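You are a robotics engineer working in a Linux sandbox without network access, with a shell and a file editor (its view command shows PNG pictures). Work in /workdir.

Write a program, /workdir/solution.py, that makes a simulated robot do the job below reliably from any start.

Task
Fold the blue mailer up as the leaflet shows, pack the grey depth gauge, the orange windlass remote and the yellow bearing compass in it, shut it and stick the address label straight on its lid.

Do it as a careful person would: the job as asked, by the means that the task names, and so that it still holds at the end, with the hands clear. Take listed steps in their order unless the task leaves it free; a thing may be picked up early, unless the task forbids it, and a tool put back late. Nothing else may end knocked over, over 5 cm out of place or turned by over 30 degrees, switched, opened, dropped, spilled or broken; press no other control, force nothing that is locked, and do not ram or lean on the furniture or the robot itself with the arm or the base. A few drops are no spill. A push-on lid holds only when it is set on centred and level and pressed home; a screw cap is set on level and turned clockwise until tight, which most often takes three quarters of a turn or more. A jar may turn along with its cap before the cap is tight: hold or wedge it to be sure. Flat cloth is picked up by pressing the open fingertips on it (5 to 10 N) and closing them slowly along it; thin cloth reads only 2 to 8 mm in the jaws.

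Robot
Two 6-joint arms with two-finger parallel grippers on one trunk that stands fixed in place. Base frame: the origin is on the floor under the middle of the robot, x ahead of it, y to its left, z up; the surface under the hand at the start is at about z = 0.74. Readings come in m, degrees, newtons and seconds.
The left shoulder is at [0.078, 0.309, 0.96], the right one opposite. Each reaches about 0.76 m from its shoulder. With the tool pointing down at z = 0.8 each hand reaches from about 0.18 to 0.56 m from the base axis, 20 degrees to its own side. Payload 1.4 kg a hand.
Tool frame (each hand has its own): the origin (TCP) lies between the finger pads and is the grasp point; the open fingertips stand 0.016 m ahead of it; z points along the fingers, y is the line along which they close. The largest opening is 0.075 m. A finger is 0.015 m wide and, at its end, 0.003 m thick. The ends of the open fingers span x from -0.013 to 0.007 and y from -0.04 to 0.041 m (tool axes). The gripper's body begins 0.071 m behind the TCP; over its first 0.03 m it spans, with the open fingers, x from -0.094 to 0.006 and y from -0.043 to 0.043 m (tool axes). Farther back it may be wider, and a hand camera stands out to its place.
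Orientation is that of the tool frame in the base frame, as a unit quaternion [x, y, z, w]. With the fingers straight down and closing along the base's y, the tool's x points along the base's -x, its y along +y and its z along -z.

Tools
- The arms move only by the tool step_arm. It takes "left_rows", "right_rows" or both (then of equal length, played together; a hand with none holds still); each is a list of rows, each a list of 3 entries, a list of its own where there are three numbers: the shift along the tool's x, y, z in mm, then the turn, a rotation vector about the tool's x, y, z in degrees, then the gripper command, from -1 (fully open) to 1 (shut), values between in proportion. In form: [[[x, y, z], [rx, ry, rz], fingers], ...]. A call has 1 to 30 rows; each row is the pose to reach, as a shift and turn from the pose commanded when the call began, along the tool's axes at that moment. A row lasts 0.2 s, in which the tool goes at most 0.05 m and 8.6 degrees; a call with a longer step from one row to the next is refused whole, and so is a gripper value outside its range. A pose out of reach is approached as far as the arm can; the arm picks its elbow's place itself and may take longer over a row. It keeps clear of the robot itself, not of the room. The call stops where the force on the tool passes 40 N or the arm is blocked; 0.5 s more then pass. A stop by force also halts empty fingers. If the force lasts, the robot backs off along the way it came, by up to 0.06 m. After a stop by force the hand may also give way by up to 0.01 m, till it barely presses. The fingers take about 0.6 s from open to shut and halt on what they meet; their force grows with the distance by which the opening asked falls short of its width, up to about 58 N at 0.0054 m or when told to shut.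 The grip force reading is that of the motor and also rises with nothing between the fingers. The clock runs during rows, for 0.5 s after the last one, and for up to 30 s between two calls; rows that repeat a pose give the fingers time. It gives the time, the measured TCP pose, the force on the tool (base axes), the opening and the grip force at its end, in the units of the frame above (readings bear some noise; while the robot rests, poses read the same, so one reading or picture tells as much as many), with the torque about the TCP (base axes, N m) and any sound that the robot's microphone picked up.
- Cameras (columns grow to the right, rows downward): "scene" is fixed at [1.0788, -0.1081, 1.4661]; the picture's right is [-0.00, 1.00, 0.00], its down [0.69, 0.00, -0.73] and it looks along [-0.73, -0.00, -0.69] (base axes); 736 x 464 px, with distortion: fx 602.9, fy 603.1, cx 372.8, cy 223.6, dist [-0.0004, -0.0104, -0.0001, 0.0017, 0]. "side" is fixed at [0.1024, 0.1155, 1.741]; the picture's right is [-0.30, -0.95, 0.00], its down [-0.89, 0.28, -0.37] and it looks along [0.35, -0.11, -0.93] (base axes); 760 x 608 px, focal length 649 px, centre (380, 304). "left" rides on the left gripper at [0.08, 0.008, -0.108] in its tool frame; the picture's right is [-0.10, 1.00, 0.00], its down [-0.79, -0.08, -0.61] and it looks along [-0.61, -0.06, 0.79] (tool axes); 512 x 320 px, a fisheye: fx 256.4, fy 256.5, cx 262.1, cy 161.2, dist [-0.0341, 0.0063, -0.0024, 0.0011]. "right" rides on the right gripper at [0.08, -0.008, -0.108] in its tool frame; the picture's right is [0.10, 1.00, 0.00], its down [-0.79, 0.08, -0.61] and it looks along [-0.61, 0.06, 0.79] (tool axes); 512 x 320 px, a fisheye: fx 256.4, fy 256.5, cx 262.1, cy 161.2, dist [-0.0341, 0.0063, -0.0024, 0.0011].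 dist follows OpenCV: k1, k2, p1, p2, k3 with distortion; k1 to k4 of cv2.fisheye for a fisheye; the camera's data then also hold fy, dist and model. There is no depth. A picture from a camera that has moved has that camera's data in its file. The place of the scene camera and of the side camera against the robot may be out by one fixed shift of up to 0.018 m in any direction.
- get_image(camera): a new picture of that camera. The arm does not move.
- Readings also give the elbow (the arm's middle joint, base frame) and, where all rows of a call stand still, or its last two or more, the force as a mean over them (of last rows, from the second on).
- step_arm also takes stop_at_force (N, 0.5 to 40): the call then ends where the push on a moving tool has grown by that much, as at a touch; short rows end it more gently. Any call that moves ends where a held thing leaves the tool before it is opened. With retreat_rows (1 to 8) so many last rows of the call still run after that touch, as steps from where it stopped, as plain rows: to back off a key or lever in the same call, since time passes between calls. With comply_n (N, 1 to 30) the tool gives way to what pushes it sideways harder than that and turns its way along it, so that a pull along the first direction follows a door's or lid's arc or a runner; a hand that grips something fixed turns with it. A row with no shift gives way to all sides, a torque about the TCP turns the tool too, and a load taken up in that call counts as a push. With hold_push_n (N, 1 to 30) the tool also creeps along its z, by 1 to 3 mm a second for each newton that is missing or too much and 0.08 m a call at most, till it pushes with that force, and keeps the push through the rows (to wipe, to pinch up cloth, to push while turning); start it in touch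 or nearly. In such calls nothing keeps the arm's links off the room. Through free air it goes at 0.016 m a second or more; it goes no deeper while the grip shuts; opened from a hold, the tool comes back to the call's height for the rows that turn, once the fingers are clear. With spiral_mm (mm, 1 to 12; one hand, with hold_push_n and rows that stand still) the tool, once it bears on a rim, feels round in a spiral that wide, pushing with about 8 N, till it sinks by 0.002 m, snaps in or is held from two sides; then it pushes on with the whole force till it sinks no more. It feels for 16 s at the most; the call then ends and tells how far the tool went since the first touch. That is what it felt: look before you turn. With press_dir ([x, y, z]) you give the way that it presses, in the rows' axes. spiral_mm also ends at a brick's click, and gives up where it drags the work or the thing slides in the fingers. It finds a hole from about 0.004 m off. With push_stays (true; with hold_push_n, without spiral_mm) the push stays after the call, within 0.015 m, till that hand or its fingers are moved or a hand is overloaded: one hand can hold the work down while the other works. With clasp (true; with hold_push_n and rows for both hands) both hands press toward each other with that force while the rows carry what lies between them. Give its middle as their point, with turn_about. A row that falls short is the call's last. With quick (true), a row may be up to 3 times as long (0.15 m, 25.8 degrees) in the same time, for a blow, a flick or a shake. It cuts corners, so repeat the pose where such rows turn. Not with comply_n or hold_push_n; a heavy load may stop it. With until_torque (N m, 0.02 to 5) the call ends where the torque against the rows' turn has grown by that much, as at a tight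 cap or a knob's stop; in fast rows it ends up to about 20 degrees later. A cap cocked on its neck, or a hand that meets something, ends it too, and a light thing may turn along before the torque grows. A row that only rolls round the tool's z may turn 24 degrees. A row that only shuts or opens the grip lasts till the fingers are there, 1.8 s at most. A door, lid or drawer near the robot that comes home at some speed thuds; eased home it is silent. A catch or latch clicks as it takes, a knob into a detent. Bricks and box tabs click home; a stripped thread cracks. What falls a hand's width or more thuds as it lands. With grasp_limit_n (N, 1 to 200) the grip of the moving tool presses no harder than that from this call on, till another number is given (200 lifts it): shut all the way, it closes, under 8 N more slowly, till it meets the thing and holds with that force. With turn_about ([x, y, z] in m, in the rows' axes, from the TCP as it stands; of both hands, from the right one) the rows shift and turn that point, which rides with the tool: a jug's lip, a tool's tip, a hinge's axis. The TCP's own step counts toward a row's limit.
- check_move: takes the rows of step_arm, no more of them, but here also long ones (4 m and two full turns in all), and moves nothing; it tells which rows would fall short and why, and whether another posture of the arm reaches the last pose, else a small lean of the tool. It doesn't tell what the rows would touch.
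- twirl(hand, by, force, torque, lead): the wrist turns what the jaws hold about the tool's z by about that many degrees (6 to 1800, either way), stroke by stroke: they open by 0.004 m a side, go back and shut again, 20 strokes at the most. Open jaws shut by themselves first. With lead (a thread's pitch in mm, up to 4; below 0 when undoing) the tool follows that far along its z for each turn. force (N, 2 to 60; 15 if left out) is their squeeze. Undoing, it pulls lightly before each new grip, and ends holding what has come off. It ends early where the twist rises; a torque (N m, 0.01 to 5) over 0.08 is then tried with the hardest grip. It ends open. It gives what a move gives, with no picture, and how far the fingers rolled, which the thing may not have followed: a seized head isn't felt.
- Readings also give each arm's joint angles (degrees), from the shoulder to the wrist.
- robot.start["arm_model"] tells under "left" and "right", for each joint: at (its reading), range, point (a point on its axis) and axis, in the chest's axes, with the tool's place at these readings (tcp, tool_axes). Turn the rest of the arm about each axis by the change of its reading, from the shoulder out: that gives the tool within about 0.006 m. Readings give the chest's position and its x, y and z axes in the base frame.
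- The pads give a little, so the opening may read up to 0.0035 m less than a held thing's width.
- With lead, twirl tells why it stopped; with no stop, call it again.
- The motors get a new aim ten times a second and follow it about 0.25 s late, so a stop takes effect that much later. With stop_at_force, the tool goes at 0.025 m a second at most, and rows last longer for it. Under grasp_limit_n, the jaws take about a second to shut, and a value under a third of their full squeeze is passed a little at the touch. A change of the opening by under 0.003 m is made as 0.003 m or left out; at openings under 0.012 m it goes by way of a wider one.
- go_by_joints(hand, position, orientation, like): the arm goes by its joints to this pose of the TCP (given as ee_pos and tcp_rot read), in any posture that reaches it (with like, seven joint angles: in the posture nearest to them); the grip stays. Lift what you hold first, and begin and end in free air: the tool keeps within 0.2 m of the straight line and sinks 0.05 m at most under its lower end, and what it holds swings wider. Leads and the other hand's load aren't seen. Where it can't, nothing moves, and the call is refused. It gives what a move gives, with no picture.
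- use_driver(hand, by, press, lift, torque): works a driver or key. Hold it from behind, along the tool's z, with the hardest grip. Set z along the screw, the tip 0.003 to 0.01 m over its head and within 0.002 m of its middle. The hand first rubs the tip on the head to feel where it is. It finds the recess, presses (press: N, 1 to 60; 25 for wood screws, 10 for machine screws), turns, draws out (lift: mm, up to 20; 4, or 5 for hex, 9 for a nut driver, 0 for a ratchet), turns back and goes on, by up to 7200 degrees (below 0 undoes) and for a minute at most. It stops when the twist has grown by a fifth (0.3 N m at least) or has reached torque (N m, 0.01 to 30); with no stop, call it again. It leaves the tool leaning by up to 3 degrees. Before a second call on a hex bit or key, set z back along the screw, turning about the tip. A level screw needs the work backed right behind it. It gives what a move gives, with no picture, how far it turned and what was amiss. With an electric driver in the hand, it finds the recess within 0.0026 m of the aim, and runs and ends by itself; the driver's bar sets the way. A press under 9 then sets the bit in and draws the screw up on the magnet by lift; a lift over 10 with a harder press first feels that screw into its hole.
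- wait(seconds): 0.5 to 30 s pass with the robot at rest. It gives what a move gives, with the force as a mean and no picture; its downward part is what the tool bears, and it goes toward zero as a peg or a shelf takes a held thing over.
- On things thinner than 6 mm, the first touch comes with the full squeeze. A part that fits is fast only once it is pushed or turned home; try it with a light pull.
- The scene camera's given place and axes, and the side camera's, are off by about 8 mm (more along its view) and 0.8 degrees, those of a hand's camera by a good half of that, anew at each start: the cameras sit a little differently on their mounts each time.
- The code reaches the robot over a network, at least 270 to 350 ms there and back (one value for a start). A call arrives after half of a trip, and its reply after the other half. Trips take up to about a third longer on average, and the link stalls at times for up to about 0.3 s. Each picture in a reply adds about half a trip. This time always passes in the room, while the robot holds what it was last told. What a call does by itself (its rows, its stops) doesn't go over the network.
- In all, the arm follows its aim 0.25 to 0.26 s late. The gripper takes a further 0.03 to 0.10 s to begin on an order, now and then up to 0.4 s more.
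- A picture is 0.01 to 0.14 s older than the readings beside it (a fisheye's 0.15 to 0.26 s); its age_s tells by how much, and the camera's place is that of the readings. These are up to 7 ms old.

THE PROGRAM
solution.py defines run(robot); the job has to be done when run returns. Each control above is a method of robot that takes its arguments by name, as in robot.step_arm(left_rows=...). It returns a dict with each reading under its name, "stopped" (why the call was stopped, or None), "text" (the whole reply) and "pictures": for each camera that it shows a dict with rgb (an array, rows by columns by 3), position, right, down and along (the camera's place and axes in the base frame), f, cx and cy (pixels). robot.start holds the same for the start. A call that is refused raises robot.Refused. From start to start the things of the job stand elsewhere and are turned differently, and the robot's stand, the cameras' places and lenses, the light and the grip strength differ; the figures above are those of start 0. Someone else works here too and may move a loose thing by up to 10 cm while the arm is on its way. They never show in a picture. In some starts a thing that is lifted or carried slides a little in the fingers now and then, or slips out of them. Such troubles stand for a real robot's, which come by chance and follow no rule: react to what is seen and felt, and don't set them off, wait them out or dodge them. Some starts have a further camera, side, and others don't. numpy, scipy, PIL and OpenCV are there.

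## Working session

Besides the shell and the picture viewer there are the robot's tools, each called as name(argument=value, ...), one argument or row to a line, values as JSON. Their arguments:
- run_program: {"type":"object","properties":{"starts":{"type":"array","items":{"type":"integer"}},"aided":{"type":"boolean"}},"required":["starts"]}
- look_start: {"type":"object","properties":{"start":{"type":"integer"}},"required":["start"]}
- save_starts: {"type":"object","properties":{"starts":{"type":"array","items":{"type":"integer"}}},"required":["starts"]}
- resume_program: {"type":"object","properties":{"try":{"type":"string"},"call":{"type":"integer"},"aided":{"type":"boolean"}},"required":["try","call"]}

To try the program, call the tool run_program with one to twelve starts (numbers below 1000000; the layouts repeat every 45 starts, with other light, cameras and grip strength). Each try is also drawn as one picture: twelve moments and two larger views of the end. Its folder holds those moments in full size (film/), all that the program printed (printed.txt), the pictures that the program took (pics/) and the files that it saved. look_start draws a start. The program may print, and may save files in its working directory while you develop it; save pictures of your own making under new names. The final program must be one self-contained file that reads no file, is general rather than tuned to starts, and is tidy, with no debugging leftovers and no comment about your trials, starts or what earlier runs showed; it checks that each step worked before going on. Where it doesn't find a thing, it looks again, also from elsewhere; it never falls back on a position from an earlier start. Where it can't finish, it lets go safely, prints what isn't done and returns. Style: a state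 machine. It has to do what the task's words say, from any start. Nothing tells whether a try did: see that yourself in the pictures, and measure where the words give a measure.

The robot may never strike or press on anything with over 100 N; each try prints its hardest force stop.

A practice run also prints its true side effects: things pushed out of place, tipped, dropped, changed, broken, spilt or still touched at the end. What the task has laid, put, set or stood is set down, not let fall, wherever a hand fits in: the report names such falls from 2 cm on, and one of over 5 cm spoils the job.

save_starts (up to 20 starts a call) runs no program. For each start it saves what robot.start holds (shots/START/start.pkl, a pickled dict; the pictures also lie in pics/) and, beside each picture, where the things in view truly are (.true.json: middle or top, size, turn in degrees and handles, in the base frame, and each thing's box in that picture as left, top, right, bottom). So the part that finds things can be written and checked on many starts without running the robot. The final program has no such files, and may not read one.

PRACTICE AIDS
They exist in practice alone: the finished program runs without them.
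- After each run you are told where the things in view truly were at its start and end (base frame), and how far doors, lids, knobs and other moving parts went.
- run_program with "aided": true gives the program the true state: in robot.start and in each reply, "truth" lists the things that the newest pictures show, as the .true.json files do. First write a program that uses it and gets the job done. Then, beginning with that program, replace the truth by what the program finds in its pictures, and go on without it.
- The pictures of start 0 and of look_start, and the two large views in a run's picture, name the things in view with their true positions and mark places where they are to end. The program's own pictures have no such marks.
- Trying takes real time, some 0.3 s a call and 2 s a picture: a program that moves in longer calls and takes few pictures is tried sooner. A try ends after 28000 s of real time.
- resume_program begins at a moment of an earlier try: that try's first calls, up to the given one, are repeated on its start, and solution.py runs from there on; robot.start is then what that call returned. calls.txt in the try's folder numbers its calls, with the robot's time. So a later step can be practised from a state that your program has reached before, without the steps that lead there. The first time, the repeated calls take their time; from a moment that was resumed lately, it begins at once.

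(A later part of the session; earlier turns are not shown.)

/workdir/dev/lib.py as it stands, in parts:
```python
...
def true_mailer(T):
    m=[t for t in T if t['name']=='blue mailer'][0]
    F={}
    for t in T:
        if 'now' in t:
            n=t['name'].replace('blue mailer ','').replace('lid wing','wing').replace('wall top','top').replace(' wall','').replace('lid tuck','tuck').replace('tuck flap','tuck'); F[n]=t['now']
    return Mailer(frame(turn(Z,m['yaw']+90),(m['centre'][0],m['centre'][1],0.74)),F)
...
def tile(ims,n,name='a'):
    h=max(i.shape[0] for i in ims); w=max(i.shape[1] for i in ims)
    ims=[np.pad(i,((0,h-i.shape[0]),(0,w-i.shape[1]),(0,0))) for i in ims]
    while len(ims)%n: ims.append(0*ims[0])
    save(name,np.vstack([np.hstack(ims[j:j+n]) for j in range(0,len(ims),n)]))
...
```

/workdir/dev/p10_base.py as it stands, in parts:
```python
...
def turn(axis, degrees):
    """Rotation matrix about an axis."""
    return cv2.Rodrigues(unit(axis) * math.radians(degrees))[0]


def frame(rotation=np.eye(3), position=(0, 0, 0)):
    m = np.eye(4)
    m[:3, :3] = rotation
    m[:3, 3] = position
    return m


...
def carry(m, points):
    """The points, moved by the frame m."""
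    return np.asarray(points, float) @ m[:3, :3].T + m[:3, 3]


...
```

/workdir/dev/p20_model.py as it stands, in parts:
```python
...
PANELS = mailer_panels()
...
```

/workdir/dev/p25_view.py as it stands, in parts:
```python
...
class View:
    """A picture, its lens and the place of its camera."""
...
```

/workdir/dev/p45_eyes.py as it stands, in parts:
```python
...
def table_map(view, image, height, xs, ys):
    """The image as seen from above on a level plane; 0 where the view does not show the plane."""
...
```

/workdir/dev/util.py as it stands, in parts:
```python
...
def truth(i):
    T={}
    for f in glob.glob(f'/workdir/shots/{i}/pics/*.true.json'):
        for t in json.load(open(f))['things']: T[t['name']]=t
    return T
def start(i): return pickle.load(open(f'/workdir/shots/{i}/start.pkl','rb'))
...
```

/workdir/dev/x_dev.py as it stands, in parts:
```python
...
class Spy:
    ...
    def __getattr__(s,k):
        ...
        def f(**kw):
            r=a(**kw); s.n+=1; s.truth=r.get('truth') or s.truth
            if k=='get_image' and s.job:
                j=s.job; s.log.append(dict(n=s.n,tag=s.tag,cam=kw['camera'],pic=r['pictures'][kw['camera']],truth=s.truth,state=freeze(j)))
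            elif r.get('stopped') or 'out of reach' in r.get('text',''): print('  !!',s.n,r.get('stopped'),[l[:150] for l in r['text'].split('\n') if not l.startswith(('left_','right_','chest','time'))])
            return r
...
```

resume_program(
  try="020_start14",
  call=55,
  aided=true,
)

```text
start 14: the program ran to its end; ended at 441 s after 40 calls; force stops 0; side effects: none; picture: runs/021_start14/film.png
truly, at the start (base frame, m): blue mailer middle [0.394, -0.033, 0.741], turned -76.0 degrees; grey depth gauge middle [0.628, 0.269, 0.758], turned -97.0 degrees; blue mailer inside top [0.397, -0.032, 0.743], turned -76.0 degrees; orange windlass remote middle [0.538, 0.275, 0.758], turned -90.0 degrees; yellow bearing compass middle [0.454, 0.281, 0.758], turned -94.0 degrees; address label middle [0.533, -0.335, 0.815], turned -53.0 degrees; blue mailer front wall middle [0.302, -0.057, 0.741], turned to 0.0 degrees (shut 90.0, open 0.0); blue mailer right front ear middle [0.334, -0.18, 0.741], turned to -0.0 degrees (shut 90.0, open 0.0); blue mailer right outer wall middle [0.427, -0.166, 0.741], turned to 0.0 degrees (shut 90.0, open 0.0); blue mailer right wall top middle [0.436, -0.202, 0.741], turned to 0.0 degrees (shut 90.0, open 0.0); blue mailer right inner wall middle [0.445, -0.237, 0.741], turned to 0.0 degrees (shut 90.0, open 0.0); blue mailer left front ear middle [0.271, 0.067, 0.741], turned to -0.0 degrees (shut 90.0, open 0.0); blue mailer right back ear middle [0.516, -0.134, 0.741], turned to 0.0 degrees (shut 90.0, open 0.0); blue mailer back wall middle [0.486, -0.01, 0.741], turned to -0.0 degrees (shut 90.0, open 0.0); blue mailer left outer wall middle [0.36, 0.099, 0.741], turned to 0.0 degrees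 (shut 90.0, open 0.0); blue mailer left wall top middle [0.351, 0.135, 0.741], turned to 0.0 degrees (shut 90.0, open 0.0)
truly, at the end (base frame, m): blue mailer middle [0.389, -0.023, 0.742], turned -77.0 degrees; grey depth gauge middle [0.628, 0.269, 0.758], turned -97.0 degrees; blue mailer inside top [0.392, -0.022, 0.743], turned -77.0 degrees; orange windlass remote middle [0.539, 0.275, 0.758], turned -90.0 degrees; yellow bearing compass middle [0.454, 0.281, 0.758], turned -94.0 degrees; address label middle [0.533, -0.335, 0.815], turned -53.0 degrees; blue mailer right front ear middle [0.323, -0.158, 0.763], turned to 51.8 degrees (shut 90.0, open 0.0); blue mailer right outer wall middle [0.419, -0.156, 0.742], turned to 0.0 degrees (shut 90.0, open 0.0); blue mailer right wall top middle [0.428, -0.192, 0.742], turned to -0.0 degrees (shut 90.0, open 0.0); blue mailer front wall middle [0.296, -0.044, 0.742], turned to -0.0 degrees (shut 90.0, open 0.0); blue mailer right inner wall middle [0.436, -0.228, 0.742], turned to -0.0 degrees (shut 90.0, open 0.0); blue mailer right back ear middle [0.508, -0.126, 0.742], turned to 0.1 degrees (shut 90.0, open 0.0); blue mailer back wall middle [0.481, -0.002, 0.742], turned to -0.0 degrees (shut 90.0, open 0.0); blue mailer left front ear middle [0.269, 0.08, 0.742], turned to 0.0 degrees (shut 90.0, open 0.0); blue mailer left outer wall middle [0.358, 0.111, 0.742], turned to -0.0 degrees (shut 90.0, open 0.0); blue mailer right lid wing middle [0.599, -0.095, 0.742], turned to 0.0 degrees (shut 90.0, open 0.0)
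truly, parts that move: blue mailer front wall turns from 90 (shut) to 0 (open) degrees: 0 at the start, -0.1 to 0 on the way, -0 at the end; blue mailer right front ear turns from 90 (shut) to 0 (open) degrees: -0 at the start, -0 to 89.4 on the way, 51.8 at the end; blue mailer right outer wall turns from 90 (shut) to 0 (open) degrees: 0 at the start, 0 to 0.1 on the way, 0 at the end; blue mailer right wall top turns from 90 (shut) to 0 (open) degrees: 0 at the start, 0 to 0 on the way, -0 at the end; blue mailer right inner wall turns from 90 (shut) to 0 (open) degrees: 0 at the start, 0 to 0 on the way, -0 at the end; blue mailer left front ear turns from 90 (shut) to 0 (open) degrees: -0 at the start, -0 to -0 on the way, 0 at the end; blue mailer right back ear turns from 90 (shut) to 0 (open) degrees: 0 at the start, 0 to 0.1 on the way, 0.1 at the end; blue mailer back wall turns from 90 (shut) to 0 (open) degrees: -0 at the start, -0 to -0 on the way, -0 at the end
59 rest r tip [ -93.7 -100.    43. ] op 74.9 sq 0 F [-1.  0.  1.] | RfrontE=52 | [0.394, -0.028, 0.742] 13.0 0
61 rest later r tip [-93.7 -99.8  43.1] op 74.9 sq 0 F [-1. -0. -1.] | RfrontE=52 | [0.394, -0.028, 0.742] 13.0 0
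63 grip r tip [ -93.6 -101.3   39.8] op 58.1 sq 1 F [ 1. -1. -1.] | RfrontE=54 | [0.393, -0.027, 0.742] 13.0 0
67 rest r tip [-93.2 -98.9  42.2] op 74.9 sq 0 F [-0. -1.  0.] | RfrontE=52 | [0.391, -0.024, 0.742] 13.0 0
69 rest later r tip [-93.2 -99.   42.2] op 74.9 sq 0 F [-1.  0. -0.] | RfrontE=52 | [0.391, -0.024, 0.742] 13.0 0
71 grip r tip [ -93.6 -101.    38.9] op 50.9 sq 0 F [-0.  0.  0.] | RfrontE=53 | [0.391, -0.022, 0.742] 13.0 0
76 rest r tip [-94.  -99.6  40.6] op 74.9 sq 0 F [0. 0. 0.] | RfrontE=52 | [0.39, -0.026, 0.742] 13.0 0
78 rest later r tip [-94.  -99.6  40.7] op 74.9 sq 0 F [ 0. -0.  1.] | RfrontE=52 | [0.39, -0.026, 0.742] 13.0 0
80 grip r tip [ -93.4 -101.6   39.7] op 59.7 sq 0 F [ 1. -0. -0.] | RfrontE=52 | [0.39, -0.026, 0.742] 13.0 0
87 rest r tip [-93.7 -99.3  42.3] op 74.9 sq 0 F [-0. -0.  1.] | RfrontE=52 | [0.389, -0.024, 0.742] 13.0 0
89 rest later r tip [-93.9 -99.1  42.3] op 74.9 sq 0 F [ 0. -0. -0.] | RfrontE=52 | [0.389, -0.024, 0.742] 13.0 0
91 grip r tip [ -93.7 -100.5   40.5] op 60.0 sq 0 F [1. 1. 0.] | RfrontE=52 | [0.389, -0.024, 0.742] 13.0 0
95 rest 60 r tip [-93.5 -99.9  41.6] op 74.9 sq 0 F [ 1.  0. -1.] | RfrontE=52 | [0.389, -0.023, 0.742] 13.0 0
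```

```bash
cd /workdir/dev; ls ../shots | wc -l; cat > lay.py <<'EOF'
from lib import *
import sys
ims=[]
for i in eval(sys.argv[1]):
    s=start(i); T=truth(i); 
    xs=np.arange(0.95,0.0,-0.003); ys=np.arange(0.6,-0.65,-0.003)
    cam='side' if 'side' in s['pictures'] else 'scene'
    v=View(s['pictures'][cam]); im=table_map(v,v.rgb,0.74,xs,ys).astype(np.uint8).copy()
    px=lambda p:(int((0.6-p[1])/0.003),int((0.95-p[0])/0.003))
    m=true_mailer(T.values())
    for n,(_,_,_,o) in PANELS.items(): cv2.polylines(im,[np.array([px(p) for p in carry(m.place,np.c_[o,0*o[:,0]])])],True,(255,255,255),1)
    if 'address label' in T:
        l=T['address label']; F=frame(turn(Z,l['yaw']),l['centre'])
        cv2.polylines(im,[np.array([px(p) for p in carry(F,[(a*0.035,b*0.045,0) for a,b in((1,1),(1,-1),(-1,-1),(-1,1))])])],True,(255,0,0),1)
        cv2.polylines(im,[np.array([px(p) for p in carry(F,[(a*0.06,0.039+b*0.059,0) for a,b in((1,1),(1,-1),(-1,-1),(-1,1))])])],True,(255,255,0),1)
    cv2.line(im,px((0.165,0.43)),px((0.165,-0.43)),(255,0,255),1)
    cv2.putText(im,str(i),(5,20),0,0.7,(0,255,0),2); ims.append(im)
tile(ims,4)
EOF
python3 lay.py "range(16)"
```

```text
50
```

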